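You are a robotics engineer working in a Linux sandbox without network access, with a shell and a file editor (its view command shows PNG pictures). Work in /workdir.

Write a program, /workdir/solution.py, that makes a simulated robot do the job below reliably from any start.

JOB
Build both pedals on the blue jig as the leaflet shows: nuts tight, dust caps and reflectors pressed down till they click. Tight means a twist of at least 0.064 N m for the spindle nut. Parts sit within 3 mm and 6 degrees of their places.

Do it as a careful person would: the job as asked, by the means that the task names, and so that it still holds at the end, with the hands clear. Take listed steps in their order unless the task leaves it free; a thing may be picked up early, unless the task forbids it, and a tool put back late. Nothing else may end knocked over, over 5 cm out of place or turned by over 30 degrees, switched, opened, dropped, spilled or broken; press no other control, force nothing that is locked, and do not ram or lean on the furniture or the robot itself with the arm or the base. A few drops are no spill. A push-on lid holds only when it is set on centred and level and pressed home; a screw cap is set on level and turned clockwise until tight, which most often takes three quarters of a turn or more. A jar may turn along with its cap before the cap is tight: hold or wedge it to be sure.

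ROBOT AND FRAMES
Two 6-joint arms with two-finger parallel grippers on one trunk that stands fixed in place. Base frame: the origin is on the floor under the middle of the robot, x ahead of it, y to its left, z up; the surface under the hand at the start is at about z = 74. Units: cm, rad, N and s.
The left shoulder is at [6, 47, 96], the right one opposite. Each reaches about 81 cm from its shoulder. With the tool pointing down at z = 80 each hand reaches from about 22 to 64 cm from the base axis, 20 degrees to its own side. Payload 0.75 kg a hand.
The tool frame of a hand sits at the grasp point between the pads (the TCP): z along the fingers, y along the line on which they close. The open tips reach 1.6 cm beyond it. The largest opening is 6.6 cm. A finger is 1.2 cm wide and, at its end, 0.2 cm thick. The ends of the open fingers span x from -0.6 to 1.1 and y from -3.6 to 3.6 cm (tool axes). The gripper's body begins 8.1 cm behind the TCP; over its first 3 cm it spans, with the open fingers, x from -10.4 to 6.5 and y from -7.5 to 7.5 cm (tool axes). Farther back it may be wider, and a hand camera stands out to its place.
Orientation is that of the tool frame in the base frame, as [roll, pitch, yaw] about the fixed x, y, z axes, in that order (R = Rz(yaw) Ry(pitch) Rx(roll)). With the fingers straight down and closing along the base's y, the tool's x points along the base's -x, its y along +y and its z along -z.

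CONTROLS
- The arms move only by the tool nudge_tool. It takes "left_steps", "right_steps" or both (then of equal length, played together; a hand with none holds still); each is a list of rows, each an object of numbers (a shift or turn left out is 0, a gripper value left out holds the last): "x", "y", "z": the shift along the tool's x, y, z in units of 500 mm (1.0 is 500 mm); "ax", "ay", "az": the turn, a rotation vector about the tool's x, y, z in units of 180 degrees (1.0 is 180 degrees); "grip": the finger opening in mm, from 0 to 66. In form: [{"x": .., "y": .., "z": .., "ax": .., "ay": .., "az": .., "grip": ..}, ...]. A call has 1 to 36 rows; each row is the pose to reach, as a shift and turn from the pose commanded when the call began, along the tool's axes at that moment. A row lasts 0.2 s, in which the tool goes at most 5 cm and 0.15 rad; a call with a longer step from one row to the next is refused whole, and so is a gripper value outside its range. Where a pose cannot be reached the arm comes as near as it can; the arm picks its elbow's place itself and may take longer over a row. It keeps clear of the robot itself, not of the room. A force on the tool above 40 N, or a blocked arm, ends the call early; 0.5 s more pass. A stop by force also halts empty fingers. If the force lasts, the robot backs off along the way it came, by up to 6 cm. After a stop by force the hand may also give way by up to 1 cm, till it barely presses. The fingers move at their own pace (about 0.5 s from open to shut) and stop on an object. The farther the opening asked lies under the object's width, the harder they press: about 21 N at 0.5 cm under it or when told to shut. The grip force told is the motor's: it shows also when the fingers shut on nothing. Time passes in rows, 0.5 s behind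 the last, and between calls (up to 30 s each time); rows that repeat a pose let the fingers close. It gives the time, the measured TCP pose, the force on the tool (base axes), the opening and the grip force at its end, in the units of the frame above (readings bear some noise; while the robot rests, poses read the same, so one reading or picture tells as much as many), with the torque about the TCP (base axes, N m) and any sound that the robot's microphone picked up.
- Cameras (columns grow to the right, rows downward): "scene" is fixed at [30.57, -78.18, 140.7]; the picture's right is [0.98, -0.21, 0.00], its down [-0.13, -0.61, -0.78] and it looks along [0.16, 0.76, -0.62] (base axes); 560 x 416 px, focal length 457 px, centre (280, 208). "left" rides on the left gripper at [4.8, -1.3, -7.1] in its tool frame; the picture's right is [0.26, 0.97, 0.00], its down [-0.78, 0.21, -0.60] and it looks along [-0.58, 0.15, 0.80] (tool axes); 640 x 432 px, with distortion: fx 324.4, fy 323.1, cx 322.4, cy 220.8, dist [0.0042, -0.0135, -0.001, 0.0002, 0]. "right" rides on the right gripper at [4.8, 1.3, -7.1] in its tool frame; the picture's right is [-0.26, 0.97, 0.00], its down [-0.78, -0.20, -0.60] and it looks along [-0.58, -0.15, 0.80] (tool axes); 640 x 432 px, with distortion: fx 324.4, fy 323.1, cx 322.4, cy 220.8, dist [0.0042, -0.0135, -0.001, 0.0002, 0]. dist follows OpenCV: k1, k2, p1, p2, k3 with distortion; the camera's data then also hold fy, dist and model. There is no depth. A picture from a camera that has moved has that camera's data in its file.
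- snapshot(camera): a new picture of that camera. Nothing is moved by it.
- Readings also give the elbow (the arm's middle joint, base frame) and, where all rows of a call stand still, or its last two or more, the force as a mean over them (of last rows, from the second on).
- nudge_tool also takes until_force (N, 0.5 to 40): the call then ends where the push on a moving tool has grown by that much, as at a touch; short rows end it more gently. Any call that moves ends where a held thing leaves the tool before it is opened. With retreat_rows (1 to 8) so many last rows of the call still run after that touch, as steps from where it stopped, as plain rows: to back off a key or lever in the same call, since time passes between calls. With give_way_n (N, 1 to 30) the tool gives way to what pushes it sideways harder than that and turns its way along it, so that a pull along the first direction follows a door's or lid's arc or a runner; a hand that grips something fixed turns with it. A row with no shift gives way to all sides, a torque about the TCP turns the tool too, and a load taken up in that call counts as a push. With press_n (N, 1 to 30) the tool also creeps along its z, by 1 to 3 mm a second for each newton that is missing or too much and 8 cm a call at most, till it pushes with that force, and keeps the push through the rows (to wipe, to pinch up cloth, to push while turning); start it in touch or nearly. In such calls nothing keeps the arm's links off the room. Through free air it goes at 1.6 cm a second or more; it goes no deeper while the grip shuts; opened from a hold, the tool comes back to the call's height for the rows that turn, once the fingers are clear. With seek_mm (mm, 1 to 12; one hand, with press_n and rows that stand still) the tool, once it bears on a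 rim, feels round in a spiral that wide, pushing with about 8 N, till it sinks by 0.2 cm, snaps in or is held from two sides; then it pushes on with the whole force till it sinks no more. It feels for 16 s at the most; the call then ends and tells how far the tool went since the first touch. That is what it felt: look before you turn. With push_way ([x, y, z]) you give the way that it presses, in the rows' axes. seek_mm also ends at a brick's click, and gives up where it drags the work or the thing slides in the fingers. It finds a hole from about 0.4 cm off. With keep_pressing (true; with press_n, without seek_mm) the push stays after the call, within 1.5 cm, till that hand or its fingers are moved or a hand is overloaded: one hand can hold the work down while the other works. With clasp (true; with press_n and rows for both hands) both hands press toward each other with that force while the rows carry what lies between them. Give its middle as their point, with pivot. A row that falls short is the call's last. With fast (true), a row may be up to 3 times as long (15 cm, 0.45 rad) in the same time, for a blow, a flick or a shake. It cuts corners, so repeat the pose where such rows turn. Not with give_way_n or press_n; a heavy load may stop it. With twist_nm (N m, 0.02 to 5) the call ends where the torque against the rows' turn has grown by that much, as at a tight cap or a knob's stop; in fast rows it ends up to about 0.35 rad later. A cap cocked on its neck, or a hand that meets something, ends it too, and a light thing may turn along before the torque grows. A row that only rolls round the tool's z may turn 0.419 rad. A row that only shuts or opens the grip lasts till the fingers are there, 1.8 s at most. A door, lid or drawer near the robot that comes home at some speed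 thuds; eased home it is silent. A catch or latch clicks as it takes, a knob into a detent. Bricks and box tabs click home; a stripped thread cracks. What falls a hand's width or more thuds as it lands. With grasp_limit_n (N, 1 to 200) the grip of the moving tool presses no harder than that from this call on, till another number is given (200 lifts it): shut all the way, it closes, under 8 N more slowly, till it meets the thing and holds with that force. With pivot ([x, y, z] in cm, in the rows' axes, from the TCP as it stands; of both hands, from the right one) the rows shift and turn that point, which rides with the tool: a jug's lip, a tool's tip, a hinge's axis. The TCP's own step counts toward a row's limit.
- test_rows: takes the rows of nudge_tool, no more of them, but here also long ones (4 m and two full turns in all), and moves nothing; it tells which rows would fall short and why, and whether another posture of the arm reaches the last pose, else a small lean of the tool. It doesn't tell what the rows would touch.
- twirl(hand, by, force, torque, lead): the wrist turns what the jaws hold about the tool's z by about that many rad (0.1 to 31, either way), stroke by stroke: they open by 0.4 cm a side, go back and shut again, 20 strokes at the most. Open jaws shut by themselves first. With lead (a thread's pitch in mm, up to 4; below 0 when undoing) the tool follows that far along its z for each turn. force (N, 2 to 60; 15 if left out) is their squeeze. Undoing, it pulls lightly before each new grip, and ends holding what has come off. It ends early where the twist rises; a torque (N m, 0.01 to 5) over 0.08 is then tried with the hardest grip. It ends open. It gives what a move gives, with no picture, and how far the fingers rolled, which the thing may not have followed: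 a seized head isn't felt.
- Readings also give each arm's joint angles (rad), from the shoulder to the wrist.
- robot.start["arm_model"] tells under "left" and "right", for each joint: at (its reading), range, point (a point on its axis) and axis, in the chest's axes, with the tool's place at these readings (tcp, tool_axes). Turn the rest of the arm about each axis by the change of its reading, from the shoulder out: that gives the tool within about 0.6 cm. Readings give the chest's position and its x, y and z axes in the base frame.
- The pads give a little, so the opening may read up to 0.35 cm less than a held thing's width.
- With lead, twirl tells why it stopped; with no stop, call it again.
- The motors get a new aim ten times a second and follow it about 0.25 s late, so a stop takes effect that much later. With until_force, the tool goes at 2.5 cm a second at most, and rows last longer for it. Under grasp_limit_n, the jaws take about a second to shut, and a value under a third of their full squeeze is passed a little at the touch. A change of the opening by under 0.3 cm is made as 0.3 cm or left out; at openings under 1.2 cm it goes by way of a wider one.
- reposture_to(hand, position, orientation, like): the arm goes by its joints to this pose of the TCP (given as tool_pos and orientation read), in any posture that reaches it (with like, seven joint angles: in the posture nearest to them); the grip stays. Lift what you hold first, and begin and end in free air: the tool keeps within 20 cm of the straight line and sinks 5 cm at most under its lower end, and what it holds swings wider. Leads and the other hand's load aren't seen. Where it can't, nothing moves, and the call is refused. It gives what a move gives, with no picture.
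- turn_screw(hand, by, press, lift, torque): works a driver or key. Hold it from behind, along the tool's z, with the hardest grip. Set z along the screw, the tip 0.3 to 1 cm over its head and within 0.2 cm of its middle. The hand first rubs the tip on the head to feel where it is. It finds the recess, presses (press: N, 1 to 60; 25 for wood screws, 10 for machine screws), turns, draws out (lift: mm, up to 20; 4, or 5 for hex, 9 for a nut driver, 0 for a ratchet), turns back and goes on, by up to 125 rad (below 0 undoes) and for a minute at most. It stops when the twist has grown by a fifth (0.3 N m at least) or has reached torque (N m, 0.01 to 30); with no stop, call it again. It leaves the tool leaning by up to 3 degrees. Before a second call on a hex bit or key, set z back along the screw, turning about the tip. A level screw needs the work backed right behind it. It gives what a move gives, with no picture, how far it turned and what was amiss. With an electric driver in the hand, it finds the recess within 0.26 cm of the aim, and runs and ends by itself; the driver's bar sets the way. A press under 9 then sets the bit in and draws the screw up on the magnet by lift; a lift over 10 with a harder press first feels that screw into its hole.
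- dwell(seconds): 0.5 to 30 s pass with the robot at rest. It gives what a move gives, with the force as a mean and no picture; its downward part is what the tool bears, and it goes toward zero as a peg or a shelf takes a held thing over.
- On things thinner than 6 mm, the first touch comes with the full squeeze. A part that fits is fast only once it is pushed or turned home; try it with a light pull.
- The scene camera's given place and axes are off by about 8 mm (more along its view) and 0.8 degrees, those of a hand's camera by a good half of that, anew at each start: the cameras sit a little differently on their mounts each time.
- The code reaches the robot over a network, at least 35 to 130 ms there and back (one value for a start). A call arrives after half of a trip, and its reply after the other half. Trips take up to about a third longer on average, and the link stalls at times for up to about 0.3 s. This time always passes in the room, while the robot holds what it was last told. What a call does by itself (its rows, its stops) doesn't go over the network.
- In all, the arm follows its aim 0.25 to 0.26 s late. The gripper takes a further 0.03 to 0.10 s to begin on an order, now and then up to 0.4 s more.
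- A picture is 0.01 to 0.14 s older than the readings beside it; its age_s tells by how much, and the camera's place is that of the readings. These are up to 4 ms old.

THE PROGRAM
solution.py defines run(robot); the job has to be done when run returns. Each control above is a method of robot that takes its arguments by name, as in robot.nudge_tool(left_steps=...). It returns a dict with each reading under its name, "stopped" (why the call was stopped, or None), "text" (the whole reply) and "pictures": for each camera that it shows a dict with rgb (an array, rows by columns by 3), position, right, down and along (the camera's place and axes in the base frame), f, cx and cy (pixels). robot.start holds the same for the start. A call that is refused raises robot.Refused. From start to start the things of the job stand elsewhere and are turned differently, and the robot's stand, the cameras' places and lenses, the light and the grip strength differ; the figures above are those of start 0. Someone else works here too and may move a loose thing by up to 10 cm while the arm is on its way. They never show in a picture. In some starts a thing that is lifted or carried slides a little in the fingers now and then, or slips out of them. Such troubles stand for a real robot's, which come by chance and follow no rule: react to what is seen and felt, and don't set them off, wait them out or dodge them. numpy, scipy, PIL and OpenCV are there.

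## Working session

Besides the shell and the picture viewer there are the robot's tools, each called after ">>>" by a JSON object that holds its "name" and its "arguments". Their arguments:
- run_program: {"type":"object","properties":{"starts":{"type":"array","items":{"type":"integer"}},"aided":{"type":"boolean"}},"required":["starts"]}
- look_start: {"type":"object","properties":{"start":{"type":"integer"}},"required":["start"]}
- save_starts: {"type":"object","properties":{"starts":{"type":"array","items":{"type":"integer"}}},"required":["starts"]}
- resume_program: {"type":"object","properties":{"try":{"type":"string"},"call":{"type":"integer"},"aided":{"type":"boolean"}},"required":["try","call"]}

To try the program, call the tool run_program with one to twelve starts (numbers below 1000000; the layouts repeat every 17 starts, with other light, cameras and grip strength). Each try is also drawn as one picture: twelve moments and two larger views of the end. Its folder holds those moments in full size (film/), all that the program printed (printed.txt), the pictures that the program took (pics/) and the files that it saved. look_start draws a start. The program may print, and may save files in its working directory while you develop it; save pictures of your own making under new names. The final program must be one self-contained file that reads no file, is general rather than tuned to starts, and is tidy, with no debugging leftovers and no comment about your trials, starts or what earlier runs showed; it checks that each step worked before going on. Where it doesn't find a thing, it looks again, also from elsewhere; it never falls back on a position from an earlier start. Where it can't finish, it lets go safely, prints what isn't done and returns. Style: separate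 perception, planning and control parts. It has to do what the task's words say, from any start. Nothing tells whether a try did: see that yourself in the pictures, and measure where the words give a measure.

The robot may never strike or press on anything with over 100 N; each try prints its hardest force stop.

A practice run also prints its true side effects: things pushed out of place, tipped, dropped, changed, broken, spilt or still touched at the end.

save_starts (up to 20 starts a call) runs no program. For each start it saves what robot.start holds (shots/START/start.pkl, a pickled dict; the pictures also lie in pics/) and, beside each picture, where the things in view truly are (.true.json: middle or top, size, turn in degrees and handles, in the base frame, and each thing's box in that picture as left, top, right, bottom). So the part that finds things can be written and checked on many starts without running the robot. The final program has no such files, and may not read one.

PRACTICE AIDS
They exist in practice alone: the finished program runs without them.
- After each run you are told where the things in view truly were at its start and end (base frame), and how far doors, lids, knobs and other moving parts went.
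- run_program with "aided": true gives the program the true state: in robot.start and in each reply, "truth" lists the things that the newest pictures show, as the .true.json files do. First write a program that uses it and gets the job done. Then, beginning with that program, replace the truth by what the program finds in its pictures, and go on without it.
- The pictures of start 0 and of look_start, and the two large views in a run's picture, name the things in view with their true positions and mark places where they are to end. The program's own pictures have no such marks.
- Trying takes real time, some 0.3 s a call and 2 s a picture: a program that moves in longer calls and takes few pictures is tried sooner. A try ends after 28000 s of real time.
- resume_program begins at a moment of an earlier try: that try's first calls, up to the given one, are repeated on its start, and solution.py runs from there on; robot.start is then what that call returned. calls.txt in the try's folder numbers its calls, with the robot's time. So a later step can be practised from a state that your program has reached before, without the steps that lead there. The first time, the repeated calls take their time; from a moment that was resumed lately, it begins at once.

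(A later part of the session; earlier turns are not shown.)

```bash
cd /workdir; cat src/p7_plan.py
```

```text
# ======================================================================================
# Planning: how parts are held and where they go
# ======================================================================================

def tool_axes(azimuth, lean):
    """Fingers that lean from straight down toward an azimuth. The camera rides below them and sees
    the work from the side; with a lean under zero it rides above them and sees the work from the top."""
    return rz(azimuth + math.pi * (lean < 0)) @ ry(math.pi - lean)


PAD = np.array([(x, 0, FINGER_TIP - back) for back in np.arange(0, 3, 0.04)
                for x in np.arange(-0.17 - 0.35 * back, 0.83 + 0.11 * back, 0.04)])


def pad_point(axes, depth):
    """The middle of the pads at a depth over their lowest corner, in the tool's frame."""
    heights = PAD @ axes[2]
    return PAD[np.abs(heights - heights.min() - depth) < 0.04].mean(0)


def pad_pose(point, axes, depth):
    return pose(point - axes @ pad_point(axes, depth), axes)


# The tool's pose on a part, the point held, the turn that the closing fingers give the part, and the ways
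# in which the hand may come: from 0, along the fingers, to 1, straight down.
Grasp = collections.namedtuple('Grasp', 'tool point width opening skew cost ways')


def grasps(point, width, opening, depth, leans, azimuths=(0,), skews=(0,), about=EZ, cost=0.0):
    """Grasps of a point from many ways, in degrees; with no depth, by the very ends of the fingers.
    They are skewed about z for a part that stands, and about x for one that lies."""
    result = []
    for lean, sign, azimuth, skew in itertools.product(leans, (1, -1), azimuths, skews):
        vector = rz(azimuth * DEG) @ about * skew * DEG
        axes = turn(vector) @ tool_axes(azimuth * DEG, sign * lean * DEG)
        pad = pad_point(axes * np.sign(90 - lean), depth) if depth else np.array([0.3, 0, 1.2])
        result.append(Grasp(pose(point - axes @ pad, axes), np.array(point, float), width, opening, vector,
                            cost + (skew / 14) ** 2, (0, 0.5, 1) if depth else (0,)))
    return result


# The grasps with a cost are for parts that stand awkwardly or have fallen over.
LEANS, SKEWS = (26, 33, 40, 47, 54), (0, 10, -10, 20, -20)
GRASPS = {
    'spindle': (grasps((0, 0, 4.2), 1.12, 3.0, 1.15, (35, 42, 49, 55), range(0, 180, 10))
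                + grasps((0, 0, 4.2), 1.12, 2.6, None, range(45, 136, 15), range(0, 180, 20), cost=3)
                + grasps((0, 0, 7.5), 0.9, 2.2, None, range(45, 136, 15), range(0, 180, 20), cost=5)
                + grasps((0, 0, 4.6), 1.1, 4.0, None, (45, 60, 120, 135), range(0, 180, 20), (25, -25, 45, -45), EX, cost=5)),
    'seal': grasps((0, 0, 0.15), 2.1, 3.4, 0.55, LEANS),
    'inner bearing': grasps((0, 0, 0.25), 2.14, 3.4, 0.65, LEANS),
    'outer bearing': grasps((0, 0, 0.25), 1.62, 3.0, 0.5, LEANS),
    'washer': grasps((0, 0, 0.1), 1.6, 3.0, 0.45, LEANS),
    'nut': (grasps((0, 0, 0.3), 1.3, 2.8, 0.5, LEANS, (30,), SKEWS)
            + grasps((0, 0, 0.3), 1.4, 2.8, None, (40, 50, 60, 75, 90, 110), cost=8)),
    'cap': (grasps((0, 0, 1.1), 2.58, 4.0, 0.7, (*LEANS, 61, 68, 126, 133, 140))
            + grasps((0, 0, 1.5), 2.58, 3.8, 0.5, range(38, 54, 2), (0, 5), cost=2)),
    'reflector': (grasps((0, 0, 3.2), 0.42, 2.4, 0.6, (24, 30, 36, 42, 48), (90,))
                  + grasps((0, 0, 3.2), 1.28, 3.6, None, (35, 45, 60, 90, 120, 135, 145), (0,), (0, 25, -25, 45, -45), EX, cost=12)),
    'body': (grasps((0, 0, 8.0), 2.04, 4.5, 1.1, (12, *LEANS, 61), skews=SKEWS)
             + grasps((2.6, 0, 7.9), 1.98, 4.5, 0.9, (*LEANS, 61), (0, 180), SKEWS, cost=2)
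             + grasps((0, 0, 8.65), 2.06, 3.4, 0.22, (40, 47, 54, 61, 68), range(40, 150, 10), cost=4)
             + grasps((0, 0, 5.7), 1.82, 3.2, None, (58, 64, 70), (90,), cost=7)
             + grasps((0, 0, 2.9), 1.82, 3.2, None, (90, 110, 122), (90,), cost=9)
             + grasps((0, 0, 0.2), 2.56, 3.8, None, (112, 125, 140), (70, 90, 110), cost=9)
             + grasps((2.6, 0, 1.1), 1.98, 4.0, None, (125, 135, 145), (0, 180), (0, 15, -15), cost=5)
             + grasps((-3.7, 0, 4.5), 1.98, 4.8, None, (45, 60, 90, 120, 135), (0,), (0, 25, -25), EX, cost=9))}
GRIP_LIMITS = {'seal': 8, 'cap': 22}

# The heights of a part's foot where it meets what takes it, where it is surely in, where it is let go
# and where it then rests; how far off centre it may be; the lean that shows the work best, and the
# cost of leaning the other way.
Fit = collections.namedtuple('Fit', 'entry deep release seat snug lean other_way')
FITS = {
    'spindle': Fit(1.9, 0.45, 0.05, 0.0, 0.3, 35, 4),
    'seal': Fit(SPINDLE_LENGTH, 4.0, 2.9, 2.35, 0.4, 33, 4),
    'inner bearing': Fit(SPINDLE_LENGTH, 4.2, 3.15, 2.65, 0.4, 33, 4),
    'body': Fit(SPINDLE_LENGTH, 2.98, 2.7, 2.65, 0.4, 36, 1),
    'outer bearing': Fit(SPINDLE_LENGTH, 12.3, 11.85, 10.97, 0.15, -33, 12),
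    'washer': Fit(SPINDLE_LENGTH, 12.3, 11.95, 11.45, 0.15, -33, 12),
    'nut': Fit(SPINDLE_LENGTH, 12.75, 11.9, 12.45, 0.1, -33, 12),
    'cap': Fit(SPINDLE_LENGTH, 11.36, 10.9, 11.25, 0.1, -33, 3),
    'reflector': Fit(FRAME_TOP, 6.6, 6.0, 2.6, 0.35, 33, 30)}

# The parts that click: the height of their foot once they have, and the hardest push to give them.
Snap = collections.namedtuple('Snap', 'home force')
SNAPS = {'cap': Snap(11.1, 56), 'reflector': Snap(2.4, 40)}


class Place:
    """Where a part of a kind belongs on a pedal; reflectors have one at each end of the body."""

    def __init__(self, pedal, kind, part, end=0):
        self.pedal, self.kind, self.part, self.end, self.fit = pedal, kind, part, end, FITS[kind]
        self.yaws = np.arange(0, {'body': 180, 'nut': 60}.get(kind, 1), 10) * DEG
        self.clicked, self.wrench, self.done = False, None, False

    def __str__(self):
        return f"the {'left' if self.pedal.side > 0 else 'right'} pedal's {self.kind}"

    @property
    def base(self):
        return self.pedal.body if self.end else self.pedal.sway

    @property
    def outward(self):
        """The way in which a reflector's channel is open; nothing for other places."""
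        return self.end * self.base.pose[:3, 0]

    def local(self, height, yaw=0.0):
        return pose((self.end * CHANNEL_X, 0, height), rz(yaw))

    def pose(self, height, yaw=0.0):
        return self.base.pose @ self.local(height, yaw)

    def yaw_of(self, part_pose):
        return math.atan2(*(inverse(self.base.pose) @ part_pose)[1::-1, 0])

    def take(self, yaw):
        """From now on the part is expected at rest in this place."""
        doubt = spread(0.01, [0.1, 0.1, 0]) if self.kind == 'spindle' else spread([0.03, 0.03, 0.06], [0.4, 0.4, 3])
        self.part.reset(self.base, self.local(SNAPS[self.kind].home if self.clicked else self.fit.seat, yaw), doubt)
        self.part.state = 'built'


# ======================================================================================
# Planning: reach, room and ways
# ======================================================================================

def gripper_points(side):
    """Points on the gripper's bar, housing and cameras, in the tool's frame."""
    def prism(half, corners):
        return np.array([(x, y, z) for y in (-half, half) for x, z in corners], float), 'black'

    return Shape([box((-3.2, 2.9), 7.6, (-11.1, -8.1), 'black'), box(3, 4, (-23, -11.1), 'black'),
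                  prism(2.3, ((-10.5, -9.4), (-6.4, -11.3), (-11.7, -12), (-7.6, -13.9))),
                  prism(2, ((-7, -11.5), (-7.6, -13.9), (-2.5, -11.5), (-2.5, -15))),
                  box((3.9, 6.5), (-1.3 * side - 1.2, -1.3 * side + 1.2), (-9.3, -6.7), 'black')]).surface(1.1)


GRIPPER = {side: gripper_points(side) for side in (1, -1)}
FINGER = finger_shape(1).surface(0.7)
STAND_FRONT, STAND_TOP = 18.0, 85.0
STAND_OFF = 7.0
LIFT = 2.6
RUN_UP = 14 * DEG


@functools.cache
def load_points(kind):
    return SHAPES[kind].surface(0.9)


def raised(tools, height):
    """One pose or many, moved up."""
    result = np.array(tools)
    result[..., 2, 3] += height
    return result


def backed(tools, way):
    """One pose of the tool or many, drawn back along the fingers."""
    return tools @ pose(-way * EZ)


def approach(tool, way, share):
    """The pose that lies a share of the stand-off before a grasp, on one of its ways."""
    return shifted(tool, share * (STAND_OFF - 2 * way) * unit(way * EZ - (1 - way) * tool[:3, 2]))


def push_pose(body_pose, angle, way, end, axes):
    """The tool's pose at which shut fingertips touch one end of a body that has turned by an angle, to turn it on one way."""
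    frame = body_pose @ pose(axes=rz(angle))
    ahead = frame[:3, 1] * end * way
    tips = np.vstack([(PAD + np.outer(0.18 + 0.43 * (FINGER_TIP - PAD[:, 2]), EY)) * [1, side, 1] for side in (1, -1)]) @ axes.T
    tips = tips[tips[:, 2] < tips[:, 2].min() + 0.65]
    middle = np.array([*tips[:, :2].mean(0), tips[:, 2].min()])
    contact = apply(frame, (4.0 * end, -0.99 * end * way, FRAME_TOP - 0.65))
    return pose(contact - middle - ahead * ((tips - middle) @ ahead).max(), axes)


def blend(start, end, share):
    """The pose that lies a share of the way from start to end."""
    rotation = turn(share * turn_vector(end[:3, :3] @ start[:3, :3].T)) @ start[:3, :3]
    return pose(start[:3, 3] + share * (end[:3, 3] - start[:3, 3]), rotation)


def steps_between(start, end, shift, angle):
    """How many steps of a shift and an angle at most lie between two poses, as a fraction."""
    far = np.linalg.norm(end[:3, 3] - start[:3, 3]) / shift
    return max(far, np.linalg.norm(turn_vector(end[:3, :3] @ start[:3, :3].T)) / angle)


def misgiving(tool, failures):
    """The cost of a pose of the tool for being like some at which it has failed."""
    return sum(6 / (1 + steps_between(tool, failed, 1.0, 0.2) ** 4) for failed in failures)


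def straight(hand, start, end, step):
    """Joint readings along the straight way of the true tool from one pose to another."""
    count = max(1, math.ceil(steps_between(start, end, step, step * 0.045)))
    return [hand.kinematics.confine(hand.joints_for(blend(start, end, (k + 1) / count))) for k in range(count)]


def paced(hand, corners, step):
    """Joint readings through others, with even steps of the tool that start and end gently."""
    fine = np.vstack([np.linspace(a, b, math.ceil(np.abs(b - a).max() / 0.06) + 2)[:-1]
                      for a, b in zip(corners, corners[1:])] + [corners[-1]])
    tools = [hand.tool_at(q) for q in fine]
    way = np.cumsum([0] + [steps_between(a, b, step, 0.135) + 1e-9 for a, b in zip(tools, tools[1:])])
    count = math.ceil(way[-1]) + 1
    steps = np.minimum(1, np.minimum(np.arange(count) + 1, count - np.arange(count)) / 2)
    marks = np.cumsum(steps) * way[-1] / steps.sum()
    return list(np.column_stack([np.interp(marks, way, column) for column in fine.T]))


# The first leg of a part's way: who takes it how, where it goes, and whether that is its place.
Leg = collections.namedtuple('Leg', 'cost hand grasp target final')


class Planner:
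    """Weighs poses by how easily an arm reaches them and how much room they leave."""

    REGRASP = 9.0

    def __init__(self, scene):
        self.scene = scene

    @staticmethod
    def strain(hand, runs):
        """The cost of holding each run of tool poses (poses by runs): a stretched arm or straight wrist is unsteady."""
        q = hand.joints_for(np.asarray(runs))
        cost = (0.89 / np.maximum(q[..., 2], 0.1)) ** 5 + (0.25 / np.maximum(q[..., 4], 0.01)) ** 2
        cost += np.sum((np.maximum(np.abs(q[..., 3:]) - [1.4, 1.75, 2.5], 0) / [0.7, 0.2, 0.35]) ** 2, axis=-1)
        cost += (np.maximum(q[..., 1] - 1.16, 0) / 0.03) ** 2
        smooth = np.abs(np.diff(q, axis=0)).max(axis=(0, -1), initial=0) < 1.4
        return np.where(hand.kinematics.allows(q).all(0) & smooth, (cost.max(0) + cost[0]) / 2, np.inf)

    @staticmethod
    def _points(hand, tool, gap, load):
        """Points on the gripper with the forearm, and on the fingers with their load."""
        elbow, wrist = hand.kinematics.forward(hand.joints_for(tool))[1][2:4] + hand.shoulder
        forearm = np.linspace(wrist, elbow, 12)[:, None] + 4.5 * np.vstack([np.eye(3), -np.eye(3)])
        tips = [(FINGER + gap / 2 * EY) * [1, side, 1] for side in (1, -1)]
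        tips += [apply(load.local, load_points(load.name))] if load else []
        return np.vstack([apply(tool, GRIPPER[hand.side]), *forearm]), apply(tool, np.vstack(tips))

    def room(self, hand, tool, gap, load=None, skip=()):
        """How far the gripper, and how far the fingers with their load, stay from everything else."""
        bulk, tips = self._points(hand, tool, gap, load)
        points = np.vstack([bulk, tips])
        free = np.concatenate([bulk[:, 2], tips[:, 2] + 0.5]) - self.scene.floor
        free = np.minimum(free, np.maximum(points[:, 0] - STAND_FRONT, points[:, 2] - STAND_TOP))
        for thing in self.scene.things:
            if thing not in skip and thing.parent is not hand.tool:
                local = apply(inverse(thing.pose), points)
                near = np.linalg.norm(local - thing.shape.middle, axis=1) < thing.shape.radius + 3
                if near.any():
                    free[near] = np.minimum(free[near], thing.shape.distance(local[near]))
        return free[:len(bulk)].min(), free[len(bulk):].min()

    def apart(self, hand, tool):
        """How far an arm stays from the other one as that stands now."""
        other = self.scene.other(hand)
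        return cdist(*(np.vstack(self._points(one, at, one.gap, None))[::5] for one, at in ((hand, tool), (other, other.tool.pose)))).min()

    def crowding(self, hand, tools, gap, skip=()):
        """The cost of the least room at some poses."""
        cost = 0.0
        for tool in tools:
            bulk, tips = self.room(hand, tool, gap, skip=skip)
            if bulk < 0.3 or tips < -0.1:
                return np.inf
            cost = max(cost, (max(1.6 - bulk, 0) / 0.5) ** 2 + (max(0.5 - tips, 0) / 0.3) ** 2)
        return cost

    def choose(self, runs, costs, gap, hands=None, skip=()):
        """The cost, hand and index of the best of many runs of tool poses (poses by runs)."""
        hands, runs, best = hands or self.scene.hands, np.asarray(runs), (np.inf, None, None)
        totals = np.array([self.strain(hand, runs) + costs for hand in hands])
        for h, k in zip(*np.unravel_index(np.argsort(totals, axis=None)[:300], totals.shape)):
            if totals[h, k] >= best[0] - 0.2:
                break
            total = totals[h, k] + self.crowding(hands[h], runs[:, k], gap, skip)
            best = (total, hands[h], k) if total < best[0] else best
        if best[1] is None:
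            raise Mishap('neither hand gets there')
        return best

    def _aloft(self, hand, tool, height, gap, load):
        """A pose raised until nothing hangs under a height, and drawn in and righted as far as the arm needs."""
        tool = raised(tool, max(0, height - np.vstack(self._points(hand, tool, gap, load))[:, 2].min()))
        wrist = tool[:3, 3] - Kinematics.HAND * tool[:3, 2] - hand.shoulder
        excess = np.hypot(*wrist[:2]) - math.sqrt(max(58.8 ** 2 - wrist[2] ** 2, 400))
        return hand.tool_at(hand.kinematics.confine(hand.joints_for(shifted(tool, -max(excess, 0) * unit(wrist * [1, 1, 0])))))

    def route(self, hand, target, gap, load=None):
        """Joint readings on the lowest way to a pose that keeps well clear of everything."""
        def room_at(tool):
            return min(*self.room(hand, tool, gap, load), self.apart(hand, tool) - 4)

        start, best = hand.tool.pose, (-np.inf, None)
        ends = [(end[:3, 3], room_at(end) - 0.3) for end in (start, target)]
        for height in (0, 80, 85, 91, 94, 98, 102):
            first, last = (self._aloft(hand, end, height, gap, load) if height else end for end in (start, target))
            rise = [hand.joints, *straight(hand, start, first, 2)]
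            drop = [hand.joints_for(last), *straight(hand, last, target, 2)]
            legs = ((rise, 3.0), ([rise[-1], drop[0]], 4.2), (drop, 3.0))
            path = [q for corners, step in legs if np.abs(corners[-1] - corners[0]).max() > 0.004
                    for q in paced(hand, corners, step)] or drop[-1:]
            margin, toll = 0.0, 0.015 * max(height - 80, 0)
            for tool in map(hand.tool_at, path):
                need = min(2.2, *(room + 0.25 * np.linalg.norm(tool[:3, 3] - at) for at, room in ends))
                margin = min(margin, room_at(tool) - need)
                if margin - toll < best[0]:
                    break
            best = max(best, (margin - toll, path), key=lambda pair: pair[0])
            if margin == 0:
                break
        if best[0] < -1.9:
            raise Mishap('no free way leads there')
        return best[1]

    def vantage(self, point, distance, sight=-EZ, hands=None):
        """A hand and a pose from which its camera sees a point, about along a line of sight.
        It keeps away from the other hand if that holds a part."""
        options = []
        for hand in hands or self.scene.hands:
            axes = [tool_axes(azimuth * DEG, lean * DEG) for azimuth in range(-120, 121, 12) for lean in range(-59, 45, 8)]
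            cameras = np.array([pose(axes=one) for one in axes]) @ hand.mount
            tools = np.array([pose(point - distance * camera[:3, 2] - camera[:3, 3], one) for camera, one in zip(cameras, axes)])
            costs = 30 * (1 - cameras[:, :3, 2] @ unit(sight)) + 0.3 * np.abs(hand.joints_for(tools) - hand.joints).max(1)
            if any(part.holder is self.scene.other(hand) for part in self.scene.parts):
                costs += [np.inf if self.apart(hand, tool) < 8 else 0 for tool in tools]
            with contextlib.suppress(Mishap):
                cost, _, k = self.choose([tools], costs, 6.6, [hand])
                options.append((cost, hand, tools[k]))
        if not options:
            raise Mishap('neither hand gets a view there')
        return min(options, key=lambda option: option[0])[1:]

    def fingertips(self, part, point, depth, gap, turns=(0,), costs=lambda azimuth: 0):
        """The cost, hand and tool's axes for working on a part at a point with the pads, while the tool makes some turns."""
        attitudes = [(azimuth * DEG, lean * DEG) for azimuth in range(-110, 111, 5) for lean in (-44, -36, -28, 22, 30, 37, 44, 51)]
        runs = [[pad_pose(point, tool_axes(azimuth + by, lean), depth) for azimuth, lean in attitudes] for by in turns]
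        totals = [((lean - 30 * DEG * np.sign(lean)) / 0.3) ** 2 + 4 * (lean < 0) + costs(azimuth) + misgiving(tool, part.failures)
                  for (azimuth, lean), tool in zip(attitudes, runs[0])]
        cost, hand, k = self.choose([*runs, backed(np.array(runs[0]), 4)], totals, gap, skip=[part])
        return cost, hand, tool_axes(*attitudes[k])

    def pressing(self, place):
        """The cost, hand and tool's axes for pressing a part home. On a reflector the fingers lean along its width."""
        part = place.part
        width = math.atan2(part.pose[1, 1], part.pose[0, 1])
        return self.fingertips(part, part.top + 0.4 * EZ, 0.02, 0,
                               costs=lambda azimuth: abs(place.end) * (wrap(azimuth - width, math.pi) / 0.4) ** 2)

    def sweep(self, body, by):
        """A hand, an end of the body and the tool's axes for pushing the body round by an angle."""
        options = [(end, tool_axes(azimuth * DEG, lean * DEG)) for end in (1, -1) for azimuth in range(-105, 106, 15)
                   for lean in (-38, -25, 15, 30, 43)]
        angles = np.linspace(-RUN_UP * np.sign(by), by, 4)
        runs = np.array([[push_pose(body.pose, angle, np.sign(by), *option) for option in options] for angle in angles])
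        riding = [thing for thing in self.scene.things if body in (thing, thing.parent)]
        _, hand, k = self.choose([raised(runs[0], 3), *runs], 0, 0, skip=riding)
        return hand, *options[k]

    def _rests(self, part):
        """Poses in which a part may be set down on clear spots of the table. A body that has fallen over
        may be laid down, and a spindle keeps the side up that is up now."""
        ways = RESTS[part.name] + (LANDINGS['body'][:2] if part.name == 'body' and part.axis[2] < 0.5 else [])
        if part.name == 'spindle':
            ways = [axes @ rz(math.atan2(part.pose[2, 1], -part.pose[2, 0])) for axes in ways]
        grid = np.array([(x, y, TABLE + 0.3) for x in np.arange(29.0, 52) for y in np.arange(-54.0, 55)])
        reach = max(part.shape.radius, 2.0) + 2.5
        for thing in self.scene.things:
            if thing is not part:
                grid = grid[thing.shape.distance(apply(inverse(thing.pose), grid), reach) >= reach]
        spots = {tuple(grid[np.argmin(np.linalg.norm(grid[:, :2] - wish, axis=1)), :2])
                 for wish in ((34, 0), (41, 0), (38, 9), (38, -9), (48, 48), (48, -48)) if len(grid)}
        return [resting(part.shape, rz(yaw) @ axes, np.array([*spot, TABLE])) for spot in sorted(spots) for axes in ways
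                for yaw in np.arange(0, 360 if abs(axes[2, 2]) < 0.5 else PERIODS.get(part.name, 1), 20) * DEG]

    def parking(self, part):
        """The pose on the table in which a held part is set down most easily; if need be, just as it hangs."""
        rests = self._rests(part)
        low = part.pose[2, 3] - apply(part.pose, part.shape.points)[:, 2].min()
        hanging = [pose((*rest[:2, 3], TABLE + low), part.pose[:3, :3]) for rest in rests[::3]]
        tools = np.reshape(rests + hanging, (-1, 4, 4)) @ inverse(part.local)
        costs = (np.arccos(np.clip(-tools[:, 2, 2], -1, 1)) / 0.7) ** 4 + 30 * (np.arange(len(tools)) >= len(rests))
        return (rests + hanging)[self.choose([raised(tools, 0.5), raised(tools, LIFT)], costs, part.grasp.opening, [part.holder])[2]]

    def grasp_pose(self, part_pose, grasp, share=0.0):
        """The tool's pose for a grasp, raised where the fingertips would dig into what lies under the part;
        or the pose a share of the stand-off before that."""
        tool = part_pose @ grasp.tool
        level = self.scene.level_at(apply(part_pose, [grasp.point]))[0]
        return approach(raised(tool, max(0, level + 0.06 - apply(tool, PAD)[:, 2].min())), grasp.ways[0], share)

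    def plan(self, place, detour=None):
        """The first leg of the best way to bring a part to its place. With a detour the part is set down
        in between; if that is left open, only where it pays. A leg of infinite cost means there is no way."""
        leg = self._search(place, self._rests(place.part) if detour else [], detour)
        if detour is None and leg.cost > self.REGRASP + 5:
            leg = self._search(place, self._rests(place.part), detour)
        return leg

    def _search(self, place, rests, detour):
        """Finds the cheapest chain of grasps over a part's poses; room is only checked along chains that look best."""
        part, fit, hands = place.part, place.fit, self.scene.hands
        holds = GRASPS[part.name] + ([part.grasp._replace(tool=inverse(part.local))] if part.state == 'held' else [])
        spins = np.array([pose(axes=rz(yaw * DEG)) for yaw in range(0, 360, PERIODS.get(part.name, 10))])
        poses, stops = np.array([part.pose, *rests, *(place.pose(fit.release + 0.4, yaw) for yaw in place.yaws)]), len(rests) + 1
        tools = poses[:, None, None] @ (spins @ np.array([hold.tool for hold in holds])[:, None])
        rises = np.where(np.arange(len(poses)) < stops, LIFT, fit.entry + 0.8 - fit.release)

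        tilt, slope = np.arccos(np.clip(-tools[..., 2, 2], -1, 1)) / DEG, np.abs(tools[..., 2, 1])
        attitude = (np.maximum(tilt - 45, 0) / 15) ** 2 + (slope / 0.2) ** 2
        attitude[stops:] = ((tilt[stops:] - abs(fit.lean)) / 14) ** 2 + fit.other_way * (tools[stops:, ..., 2, 0] * fit.lean > 0)
        attitude[stops:] += (part.name == 'body') * np.abs(place.yaws - math.pi / 2)[:, None, None]
        attitude[stops:] += 40 * (tools[stops:, ..., :3, 2] @ place.outward > 0.3)
        attitude[1:stops] += self.REGRASP
        usable = (tilt < 74) & (slope < 0.45)
        cost = np.full((len(hands), *usable.shape), np.inf)
        some = tools[usable]
        for h, hand in enumerate(hands):
            runs = [backed(some, STAND_OFF), some, raised(some, rises[np.nonzero(usable)[0]])]
            cost[h][usable] = self.strain(hand, runs[1:]) + attitude[usable] + np.minimum(0.1 * self.strain(hand, runs[:2]), 4)
        checked, fitted = np.zeros(cost.shape, bool), {}
        if part.state == 'held':
            cost[:, 0], checked[:, 0] = np.inf, True
            cost[hands.index(part.holder), 0, -1, 0] = 0

        for _ in range(600):
            chain, total = self._cheapest(cost, stops, np.array([hold.cost for hold in holds]), detour)
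            fresh = [index for index in chain if not checked[index]]
            if not fresh:
                break
            for h, p, g, s in fresh:
                tool = self.grasp_pose(poses[p] @ spins[s], holds[g]) if p < stops else tools[p, g, s]
                extra, fitted[h, p, g, s] = self._access(hands[h], tool, rises[p], holds[g], p == 0, part)
                cost[h, p, g, s] += extra
                checked[h, p, g, s] = True
        if fresh or not chain:
            return Leg(np.inf, None, None, None, False)
        (h, _, g, s), (_, p, _, t) = chain[:2]
        grasp = fitted.get(chain[0], holds[g])
        grasp = grasp._replace(tool=spins[s] @ grasp.tool, point=apply(spins[s], grasp.point), skew=apply(spins[s], grasp.skew))
        return Leg(total, hands[h], grasp, tools[p, g, t] @ inverse(grasp.tool), p >= stops)

    def _access(self, hand, tool, rise, grasp, taking, part):
        """The cost of the room at a grasp, over it and on the best way to it or from it; and the grasp with that way.
        A grasp like one that has failed costs more. Where things stand close beside a loose part, the fingers open less."""
        toll, opening = 0.0, grasp.opening
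        if taking and part.parent is None:
            toll, opening = min((extra + (max(0.6 - self.room(hand, raised(tool, 0.55), gap, skip=[part])[1], 0) / 0.15) ** 2, gap)
                                for extra, gap in ((0, opening), (1.5, grasp.width + 0.9 + 3 * np.linalg.norm(grasp.skew))))
        toll += taking * misgiving(tool, part.failures)
        gap, best = opening - 0.4 * (not taking), (np.inf, 0)
        least = self.crowding(hand, [tool, raised(tool, rise / 2), raised(tool, rise)], gap, [part])
        for way in grasp.ways if taking else (0,):
            run = [approach(tool, way, share) for share in (0.5, 1)]
            if least + 2 * way < best[0] and hand.reaches(run[1]):
                best = min(best, (max(least, self.crowding(hand, run, gap, [part])) + 2 * way, way))
        return best[0] + toll, grasp._replace(opening=opening, ways=best[1:])

    @staticmethod
    def _cheapest(cost, stops, grasp_costs, detour):
        """The indices (hand, pose, grasp, spin) of takes and puts from the first pose to a pose beyond stops, and their cost."""
        def onward(end=None):
            return (least + value[:, None])[:, 1:end].min(1, initial=np.inf) + grasp_costs

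        least, value = cost.min(3), np.where(np.arange(cost.shape[1]) < stops, np.inf, 0)
        for _ in range(2 * (stops > 1)):
            value[:stops] = (least[:, :stops] + onward()[:, None]).min(axis=(0, 2))
        end = stops if detour else None
        total, chain, p = (least[:, 0] + onward(end)).min(), [], 0
        while p < stops and np.isfinite(total) and len(chain) < 8:
            h, g = np.unravel_index(np.argmin(least[:, p] + onward(end)), least[:, p].shape)
            following = 1 + np.argmin((least[h, :, g] + value)[1:end])
            chain += [(h, at, g, np.argmin(cost[h, at, g])) for at in (p, following)]
            p, end = following, None
        return chain, total
```

```bash
cd /workdir; cat src/p6_scene.py
```

```text
# ======================================================================================
# Perception: finding the things
# ======================================================================================

PALETTE = ('table', 'wood', 'jig', 'green', 'orange', 'black', 'white')
TELLTALE = {'body': 'green', 'cap': 'black', 'seal': 'black'}
HEADED = ('spindle', 'body', 'cap', 'reflector')
BACKDROPS = {'table': 0.05, 'wood': 0.12, 'jig': 0.25, 'plate': 0.14}
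TABLE_AREA = np.array([[22.0, -60.0], [92.0, 60.0]])
CELL = 0.4
FARTHEST = 74.0
SPINS = tuple(spread(0.003, [0.03, 0.03, degrees]) for degrees in (1.5, 6, 14))
SHOVES = (spread([0.5, 0.5, 0], [0, 0, 2]), spread([1.5, 1.5, 0], [0, 0, 6]))
LEVEL, LEANING = spread([0.4, 0.4, 0.04], [1, 1, 8]), spread(0.4, 8)

# A pose that a loose part may have, with its agreement with the views and the doubt about it.
Guess = collections.namedtuple('Guess', 'agreement pose doubt')


class Mishap(Exception):
    """A step went wrong; the text says how."""


def grown(mask, pixels):
    return cv2.dilate(mask.astype(np.uint8), np.ones((2 * pixels + 1,) * 2, np.uint8)) > 0


def table_grid(height):
    return np.stack(np.meshgrid(*(np.arange(low, high, CELL) for low, high in TABLE_AREA.T), [float(height)], indexing='ij'), -1)[:, :, 0]


def on_table(points):
    return np.all((points[..., :2] > TABLE_AREA[0]) & (points[..., :2] < TABLE_AREA[1]), axis=-1)


class HandView(View):
    """A picture by a hand's camera, with the colour class of each pixel and what the fingers leave free."""

    def __init__(self, picture, hand, things):
        super().__init__(picture, hand.camera, things + hand.fingers)
        self.hand, self.reading, self.gap = hand, camera_pose(picture) @ inverse(hand.mount), hand.gap
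        self.recall()
        self.fit(hand.fingers)

    def recall(self, things=None):
        """Puts the hand back, in the belief, to where it took this picture, and takes up things found since."""
        self.hand.moved_to(self.reading, self.gap)
        if things is not None:
            self.things = things + self.hand.fingers
        return self

    def free(self):
        covered = sum(self.silhouette(finger.shape.solids, finger.pose) for finger in self.hand.fingers)
        return ~grown(covered, 8)

    def classes(self):
        """Each pixel's place in the palette; the table tells the light's colour."""
        smooth = cv2.GaussianBlur(self.features, (0, 0), 0.8)
        table = self.free & (np.abs(smooth - NOMINAL[COLOUR_ID['table']]) < [0.45, 0.12, 0.17]).all(2)
        if table.mean() > 0.03:
            smooth -= (np.median(smooth[table], axis=0) - NOMINAL[COLOUR_ID['table']]) * [1, 0.6, 0.6]
        errors = [np.square(smooth - NOMINAL[COLOUR_ID[name]]) @ np.float32([0.3, 1, 1]) for name in PALETTE]
        return np.argmin(errors, axis=0).astype(np.uint8)

    def coloured(self, name):
        return self.free & (self.classes == PALETTE.index(name))

    def _backdrop(self):
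        """The colour of the bare top that each pixel should show, or -1 where a known thing is in the way."""
        expected = np.where(on_table(self.on_level(np.indices(self.size).T, TABLE)), COLOUR_ID['table'], -1)
        solids = [(thing, k, thing.pose) for thing in self.things for k in range(len(thing.shape.solids))]
        for thing, k, place in sorted(solids, key=lambda one: apply(one[2], one[0].shape.solids[one[1]])[:, 2].max()):
            solid = thing.shape.solids[k]
            expected[self.silhouette([solid], place) > 0] = -1
            if (thing.name, k) in (('tray', 0), ('jig', 0), ('jig', 1)):
                expected[self.silhouette([solid[solid[:, 2] == solid[:, 2].max()]], place) > 0] = thing.shape.colours[k]
        return expected

    def evidence(self, kind):
        """Per pixel, from 1 where a part of a kind seems to show to -1 where a bare top does; 0 where that can't be told.
        A part with no colour of its own shows by differing from the top around it by more than that top varies."""
        expected, smooth = self._backdrop(), cv2.GaussianBlur(self.features, (0, 0), 1.0)
        result = np.zeros(expected.shape, np.float32)
        for name, variation in BACKDROPS.items():
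            area = self.free & ~grown(expected != COLOUR_ID[name], 3)
            if kind in TELLTALE:
                result[area] = (2.0 * self.coloured(TELLTALE[kind])[area] - 1) * ((name, TELLTALE[kind]) != ('plate', 'black'))
            elif area.any():
                filled = np.where(area[..., None], self.rgb, np.median(self.rgb[area], axis=0).astype(np.uint8))
                change = (smooth - colour_features(cv2.medianBlur(filled, 51)))[area]
                change[:, 0] *= np.where(change[:, 0] > 0, 0.7, 0.3)
                result[area] = np.clip(2 * np.linalg.norm(change, axis=1) / variation - 2, -0.6, 1)
        return cv2.GaussianBlur(result, (0, 0), 1.0)

    def washer_offset(self, top, nut):
        """How far a washer lies beside the point where its top belongs, by the brass that shows around the nut."""
        span = np.arange(-1.5, 1.51, 0.04)
        offsets = np.stack(np.meshgrid(span, span, [0.0], indexing='ij'), -1)[:, :, 0]
        votes = 2.0 * (self.coloured('wood') | self.coloured('orange')) - 1
        votes[grown(self.silhouette(nut.shape.solids, nut.pose), 1)] = 0
        radii = np.linalg.norm(offsets, axis=2)
        votes = cv2.remap(votes, self.pixels(top + offsets).astype(np.float32), None, cv2.INTER_LINEAR)
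        scores = cv2.filter2D(votes, -1, 1.0 * (radii < WASHER_RADIUS), borderType=cv2.BORDER_CONSTANT) - 20 * radii
        return offsets[np.unravel_index(np.argmax(scores), scores.shape)]

    def shading_errors(self, spindle, rolls):
        """How badly each roll of a spindle explains the light across its shoulder: even on the flats, smooth elsewhere."""
        eye, across = apply(inverse(spindle.pose), self.camera.position), np.linspace(-0.93, 0.93, 60)
        angles = math.atan2(eye[1], eye[0]) + np.arcsin(across)
        points = np.array([[SHOULDER_RADIUS * rz(angle)[:, 0] + z * EZ for angle in angles] for z in np.linspace(1.4, 1.75, 12)])
        pixels = self.pixels(apply(spindle.pose, points)).astype(np.float32)
        light, errors = cv2.remap(self.features, pixels, None, cv2.INTER_LINEAR).mean(0), []
        for roll in rolls:
            flats = [np.clip(0.5 + (np.cos(angles - roll) * end - math.cos(HALF_FLAT)) / 0.05, 0, 1) for end in (1, -1)]
            terms = np.column_stack([*flats, np.vander(across, 5) * (1 - sum(flats))[:, None]])
            errors.append(np.sum((light - terms @ np.linalg.lstsq(terms, light, rcond=1e-4)[0]) ** 2))
        return np.log(np.array(errors) + 1e-4)


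class Hunt:
    """Searches the evidence of some views for the poses of a part that agree with it best."""

    def __init__(self, scene, part, views):
        self.shape, self.ways, self.rng = part.shape, RESTS[part.name] + LANDINGS[part.name], np.random.default_rng(0)
        self.maps = [(view, view.recall(scene.things).camera.pose, view.evidence(part.name)) for view in views]
        self.points = self.rng.permutation(part.shape.surface(part.shape.radius / 8)[len(part.shape.points):])[:70] - part.shape.middle
        self.faces = 2 / np.ptp(part.shape.points, axis=0) / np.sum(1 / np.ptp(part.shape.points, axis=0))
        self.grid = table_grid(0)
        self.grid[..., 2] = scene.level_at(self.grid.reshape(-1, 3)).reshape(self.grid.shape[:2])

    def _levels(self, points):
        cells = np.clip(np.round((points[..., :2] - TABLE_AREA[0]) / CELL), 0, np.subtract(self.grid.shape[:2], 1)).astype(int)
        return self.grid[cells[..., 0], cells[..., 1], 2]

    def _evidence(self, points):
        """For each view that may show some rows of points, its place and its evidence at them."""
        middle = points.mean((0, 1))
        for view, camera, evidence in self.maps:
            if np.ptp(points[..., 1]) > 60 or view.inside(view.project(apply(inverse(camera), middle)), -120):
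                pixels = view.project(apply(inverse(camera), points)).astype(np.float32)
                yield camera[:3, 3], cv2.remap(evidence, pixels, None, cv2.INTER_LINEAR)

    def agreement(self, middles, axes):
        """How much evidence each of many poses covers, less a toll for sinking into a top or hovering over it."""
        points = middles[:, None] + self.points @ axes.transpose(0, 2, 1)
        heights = np.sort(points[..., 2] - self._levels(points), axis=1)
        toll = np.maximum(-heights[:, 2] - 0.1, 0) * 0.3 + np.maximum(heights[:, 0] - 0.2, 0) * 0.06
        return sum(evidence.mean(1) * (np.abs(np.einsum('ij,ijk->ik', unit(middles - eye), axes)) @ self.faces)
                   for eye, evidence in self._evidence(points)) - toll

    def _seeds(self, near, within):
        """The points on or over the tops where the views agree most that something is."""
        layers = np.array([self.grid + share * self.shape.radius * EZ for share in (0.1, 0.4, 1)])
        values = np.array([cv2.blur(sum(evidence for _, evidence in self._evidence(layer)), (2, 2)) for layer in layers])
        values[:, (np.linalg.norm((self.grid - near)[..., :2], axis=2) > within) | (self.grid[..., 0] > FARTHEST)] = 0
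        for _ in range(8):
            best = np.unravel_index(np.argmax(values), values.shape)
            if values[best] < 0.25:
                return
            yield layers[best]
            values[np.linalg.norm((layers - layers[best])[..., :2], axis=3) < max(self.shape.radius * 0.7, 2)] = 0

    def _evolve(self, middles, axes, level):
        """Improves poses by ever smaller random changes, on their level or in all ways, and gives the best."""
        for size in (1, 1, 0.7, 0.5, 0.35, 0.25, 0.15):
            scores = self.agreement(middles, axes)
            best = np.argsort(-scores)[:10][np.arange(240) % 10]
            shifts, turns = self.rng.normal(size=(2, 240, 3)) * size * (np.arange(240) >= 10)[:, None]
            shifts, turns = (shifts * [1, 1, 0], turns * EZ) if level else (shifts, turns)
            middles = middles[best] + shifts * (0.3 + 0.1 * self.shape.radius)
            axes = Rotation.from_rotvec(turns * 0.25).as_matrix() @ axes[best]
        return Guess(scores.max(), pose(middles[0] - axes[0] @ self.shape.middle, axes[0]), LEVEL if level else LEANING)

    def guesses(self, near, within):
        """The poses near a point that agree best, the best first."""
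        found = []
        for seed, way in itertools.product(self._seeds(near, within), self.ways):
            axes = Rotation.from_rotvec(np.outer(self.rng.uniform(0, 2 * math.pi, 600), EZ)).as_matrix() @ way
            middles = seed - np.einsum('ijk,ik->ij', axes, self.rng.choice(self.points, 600))
            middles[:, 2] = self._levels(middles) + apply(resting(self.shape, way, 0 * EZ), self.shape.middle)[2]
            found.append(self._evolve(middles, axes, True))
            if self._levels(middles).max() > TABLE or self._levels(seed + 2 * self.shape.radius * unit(middles - seed)).max() > TABLE:
                found.append(self._evolve(middles, axes, False))
        return sorted((guess for guess in found if guess.agreement > 0.1), key=lambda guess: -guess.agreement)

    def leads(self, near, within):
        """The best poses at a few separate spots."""
        leads = []
        for guess in self.guesses(near, within):
            if all(np.linalg.norm(apply(guess.pose - lead, self.shape.middle)[:2]) > self.shape.radius + 2 for lead in leads):
                leads.append(guess.pose)
        return leads[:3]


def best_patch(views, colour, level, patch, rim, yaws, allowed=lambda places: True):
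    """The pose on the table at which a patch of a colour, with other colours in a rim round it, fits the views best.
    Patch and rim are rectangles given by two corners."""
    grid = table_grid(level)
    votes, seen = np.zeros(grid.shape[:2]), np.zeros(grid.shape[:2])
    for view in views:
        pixels = view.recall().pixels(grid).astype(np.float32)
        visible, coloured = (cv2.remap(mask.astype(np.uint8), pixels, None, cv2.INTER_NEAREST)
                             for mask in (view.free, view.coloured(colour)))
        votes, seen = votes + 2.0 * coloured - visible, seen + visible
    span = np.arange(-62, 63) * CELL
    best = (-np.inf, None)
    for yaw in yaws:
        local = np.stack(np.meshgrid(span, span, indexing='ij'), -1) @ rz(yaw)[:2, :2]
        inner, outer = (np.all((local > corners[0]) & (local < corners[1]), axis=2) for corners in (patch, rim))
        score = cv2.filter2D(votes / (seen + 0.5), -1, 2.0 * inner - outer, borderType=cv2.BORDER_CONSTANT)
        place = np.unravel_index(np.argmax(np.where(allowed(grid), score, -np.inf)), score.shape)
        best = max(best, (score[place] / outer.sum(), pose(grid[place], rz(yaw))), key=lambda pair: pair[0])
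    return best


class Part(Thing):
    """A part of a pedal. Its state is 'lost', 'free', 'held' or 'built'; a held one has a holder and a grasp.
    Most have a home on a tray. Failures are the tool's poses at which it could not be taken."""

    def __init__(self, belief, kind):
        super().__init__(belief, kind, SHAPES[kind], None, pose(), spread(0, 0))
        self.state, self.holder, self.grasp = 'lost', None, None
        self.tray, self.home, self.failures = None, None, []

    @property
    def centre(self):
        return apply(self.pose, self.shape.middle)

    @property
    def top(self):
        return apply(self.pose, self.shape.points[:, 2].max() * EZ)

    def lose(self):
        self.attach(None)
        self.state, self.holder = 'lost', None


class Pedal:
    """One socket of the jig. A spindle rocks in it under a push, so all that is built rides on a frame that may sway."""

    def __init__(self, jig, side):
        self.side, self.body = side, None
        self.seat = Frame(jig.belief, jig, pose((0, side * SOCKET_Y, SOCKET_FLOOR)), spread(0.03, [0.4, 0.4, 0]))
        self.sway = Frame(jig.belief, self.seat, pose(), spread(0, 0))

    def rock(self, degrees, rise=0.0):
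        """Expects the spindle upright and seated, give or take an angle and a height."""
        self.sway.reset(self.seat, pose(), spread([degrees / 60, degrees / 60, degrees / 30 + rise], [degrees, degrees, 0]))

    @property
    def yaw(self):
        """The body's turn against the jig's own axes; in line with the jig it is a quarter turn."""
        return math.atan2(self.body.local[1, 0], self.body.local[0, 0])


class Scene:
    """The hands, the fixed things and the parts, as far as they are known."""

    def __init__(self, robot):
        self.robot, self.belief = robot, Belief()
        self.hands = [Hand(self.belief, name, robot.start) for name in ('left', 'right')]
        self.jig = Thing(self.belief, 'jig', jig_shape(), None, pose(), spread(0, 0))
        self.leaflet = Thing(self.belief, 'leaflet', leaflet_shape(), None, pose(), spread(0, 0))
        self.trays = {side: Thing(self.belief, 'tray', tray_shape(side), None, pose(), spread(0, 0)) for side in (1, -1)}
        self.kits = {side: [Part(self.belief, name.strip(' 12')) for name in (*TRAY_PLACES, 'body', 'cap')] for side in (1, -1)}
        self.parts = self.kits[1] + self.kits[-1]
        self.pedals = {side: Pedal(self.jig, side) for side in (1, -1)}
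        self.fixed = []

    @property
    def floor(self):
        """The height over which only known things stand."""
        return TABLE if self.fixed else TABLE + 16

    @property
    def things(self):
        return self.fixed + [part for part in self.parts if part.state != 'lost']

    def other(self, hand):
        return self.hands[1 - self.hands.index(hand)]

    def view(self, hand):
        return HandView(self.robot.snapshot(camera=hand.name)['pictures'][hand.name], hand, self.things + self.other(hand).fingers)

    @contextlib.contextmanager
    def recalling(self):
        """Lets older views be used, and afterwards puts the hands back where they are."""
        yield
        for hand in self.hands:
            hand.moved_to(hand.latest, hand.gap)

    @contextlib.contextmanager
    def imagining(self, moves):
        """Lets parts stand elsewhere for a while; each move is a part, a parent frame and a pose in it."""
        before = [(part, part.parent, part.local) for part, _, _ in moves]
        for part, parent, local in moves:
            part.parent, part.local = parent, local
        try:
            yield
        finally:
            for part, parent, local in before:
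                part.parent, part.local = parent, local

    def group(self, base):
        """A fixed thing with the parts that stand in it."""
        def root(frame):
            return root(frame.parent) if frame.parent else frame
        return [thing for thing in self.things if root(thing) is base]

    def anchor(self, view, skip=()):
        """Fits the jig and the trays with what they hold, which also tells where the hand is. A tray may have been shoved."""
        supports = []
        for base in (self.jig, *self.trays.values()):
            supports.append((view.fit([thing for thing in self.group(base) if thing not in skip]), view.count))
            if base is not self.jig and supports[-1][0] < 0.25 and view.count > 150:
                view.track(base, SHOVES, pose(apply(base.pose, base.shape.middle)), 0.65)
        return sum(support * count for support, count in supports) / (sum(count for _, count in supports) + 1)

    def lay_out(self, views):
        """Finds the jig, the trays with their parts and the leaflet in views from above; tells whether it did."""
        rough = spread([1.0, 1.0, 0.01], [0.01, 0.01, 3])
        score, place = best_patch(views, 'jig', TABLE + JIG_TOP, ((-1.8, -9.2), (1.8, 9.2)), ((-4, -12), (4, 12)),
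                                  np.arange(-88, 90, 4) * DEG)
        self.jig.reset(None, shifted(place, -JIG_TOP * EZ), rough)
        for side, tray in self.trays.items():
            found, place = best_patch(views, 'wood', TABLE + TRAY_HEIGHT, ((-11.5, -12.5), (11.5, 12.5)), ((-14, -15), (14, 15)),
                                      np.arange(-45, 46, 3) * DEG, lambda at: side * (at[..., 1] - self.jig.position[1]) > 5)
            tray.reset(None, place @ pose(-tray.shape.centres[0] * [1, 1, 0]), rough)
            score = min(score, found)
            for part, at in zip(self.kits[side], TRAY_PLACES.values()):
                yaw = {'nut': 30, 'reflector': 90}.get(part.name, 0) * DEG
                doubt = spread(0.03, 0.3) if part.name == 'reflector' else spread([0.06, 0.06, 0.02], [0.5, 0.5, 2])
                part.reset(tray, pose(np.multiply(at, [1, side, 1]), rz(yaw)), doubt)
                part.state, part.tray, part.home = 'free', tray, part.local
        if score < 0.15:
            return False
        self.fixed = [self.jig, *self.trays.values()]
        views = sorted(views, key=lambda view: -np.sum(view.coloured('wood')) - 4 * np.sum(view.coloured('jig')))
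        supports = [self.anchor(view.recall(self.things)) for view in views]
        _, place = best_patch(views, 'white', TABLE, ((0, -21), (5, 21)), ((-3, -23), (5, 23)), np.arange(-30, 31, 3) * DEG,
                              lambda at: at[..., 0] > self.jig.position[0] + 5)
        self.leaflet.reset(None, place, rough)
        self.fixed.append(self.leaflet)
        for view in views:
            view.recall(self.things).fit([self.leaflet])
        return np.median(supports) > 0.5

    def level_at(self, points):
        """The height of the table, tray or jig under each point."""
        levels = np.full(len(points), TABLE)
        for thing, solid in ((self.trays[1], 0), (self.trays[-1], 0), (self.jig, 0), (self.jig, 1)):
            corners, local = thing.shape.solids[solid], apply(inverse(thing.pose), points)
            over = np.all((local > corners.min(0))[:, :2] & (local < corners.max(0))[:, :2], axis=1)
            levels[over] = thing.position[2] + corners[:, 2].max()
        return levels

    def _fit_guess(self, part, guess, views):
        """Fits a guess to the views that show most of it; gives the mean support and how like the part it looks."""
        part.reset(None, guess.pose, guess.doubt)
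        areas = [np.sum(view.recall().silhouette(part.shape.solids, guess.pose) & view.free) for view in views]
        fits = [(view.recall(self.things + [part]).fit([part], 0.3), view.count, view.likeness(part, self.belief.zero()))
                for view in (views[k] for k in np.argsort(areas)[::-1][:3] if areas[k] > 0.15 * max(areas))]
        supports, counts, likenesses = np.reshape(fits, (-1, 3)).T
        return np.array([supports, likenesses]) @ counts / max(counts.sum(), 1) * (counts.sum() >= 14)

    def spot(self, part, views, near=np.zeros(3), within=np.inf):
        """Looks for a loose part as it lay last, in its holder and among what the views leave unexplained.
        Tells whether it was found. A part that is alike at both ends is taken to face up, or else toward the robot."""
        def merit(guess):
            with self.belief.trying():
                support, likeness = self._fit_guess(part, guess, views)
                agreement = hunt.agreement(part.centre[None], part.pose[None, :3, :3])[0]
            return (support + 0.6 * likeness + 0.6 * agreement / scale - 0.08 * (guess.doubt is LEANING)) * (support > 0.5)

        last, part.state = part.pose, 'lost'
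        hunt = Hunt(self, part, views)
        guesses = hunt.guesses(near, within)
        scale = max([0.5] + [guess.agreement for guess in guesses])
        guesses = [guess for guess in guesses[:7] if guess.agreement > 0.4 * scale]
        if on_table(last[:3, 3]) and last[2, 3] < TABLE + 6:
            guesses.append(Guess(0, last, LEVEL))
        guesses += [guess._replace(pose=flipped(part.shape, guess.pose)) for guess in guesses if part.name in HEADED]
        if part.tray and np.linalg.norm(((home := part.tray.pose @ part.home)[:3, 3] - near)[:2]) < within:
            guesses.append(Guess(0, home, LEVEL))
        merits = [merit(guess) for guess in guesses]
        if max(merits, default=0) <= 0:
            return False
        self._fit_guess(part, guesses[np.argmax(merits)], views)
        if part.name not in HEADED and part.axis @ (EZ - EX / 2) < 0:
            part.local = part.local @ pose(2 * part.shape.middle, INVERTED)
        if part.name == 'spindle':
            self.find_flats(part, views)
        part.state = 'free'
        return True

    @staticmethod
    def find_flats(spindle, views):
        """Rolls a spindle about its axis to where some views show its flats."""
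        rolls = np.arange(-90, 90, 2) * DEG
        errors = sum(view.recall().shading_errors(spindle, rolls) for view in views)
        spindle.local = spindle.local @ pose(axes=rz(rolls[np.argmin(errors + 0.01 * np.abs(rolls))]))

    @staticmethod
    def confirms(view, part):
        """Whether a view shows a part where it is thought to be, by its edges and its colours.
        The collar under a seal has the same edges and mirrors dark things, so a seal has to show more clearly."""
        return view.fit([part]) * view.presence(part) > (0.6 if part.name == 'seal' else 0.22)

    def follow_spin(self, view, body):
        """Fits a body that may have turned on its spindle. If it has turned far, the green in the view tells how far."""
        def overlap(by):
            covered = (view.silhouette(body.shape.solids, body.pose @ pose(axes=rz(by))) > 0) & clear
            return 2 * np.sum(covered & view.coloured('green')) - np.sum(covered)

        if view.track(body, SPINS, body.pose, 0.55) < 0.55:
            before, clear = body.local, view.free.copy()
            for other in self.things:
                if other.name == 'body' and other is not body:
                    clear &= view.silhouette(other.shape.solids, other.pose) == 0
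            body.local = before @ pose(axes=rz(max(np.arange(-90, 90, 5) * DEG, key=overlap)))
            if view.track(body, SPINS[1:], body.pose, 0.55) < 0.55:
                body.local = before

    def check_loose(self, view, skip):
        """Gives up the places of loose parts that should show in a view and don't: they have been moved."""
        for part in self.parts:
            if part.state == 'free' and part.parent is None and part is not skip and part.name in TELLTALE:
                if view.fit([part]) < 0.3 and view.count > 45:
                    part.lose()
```

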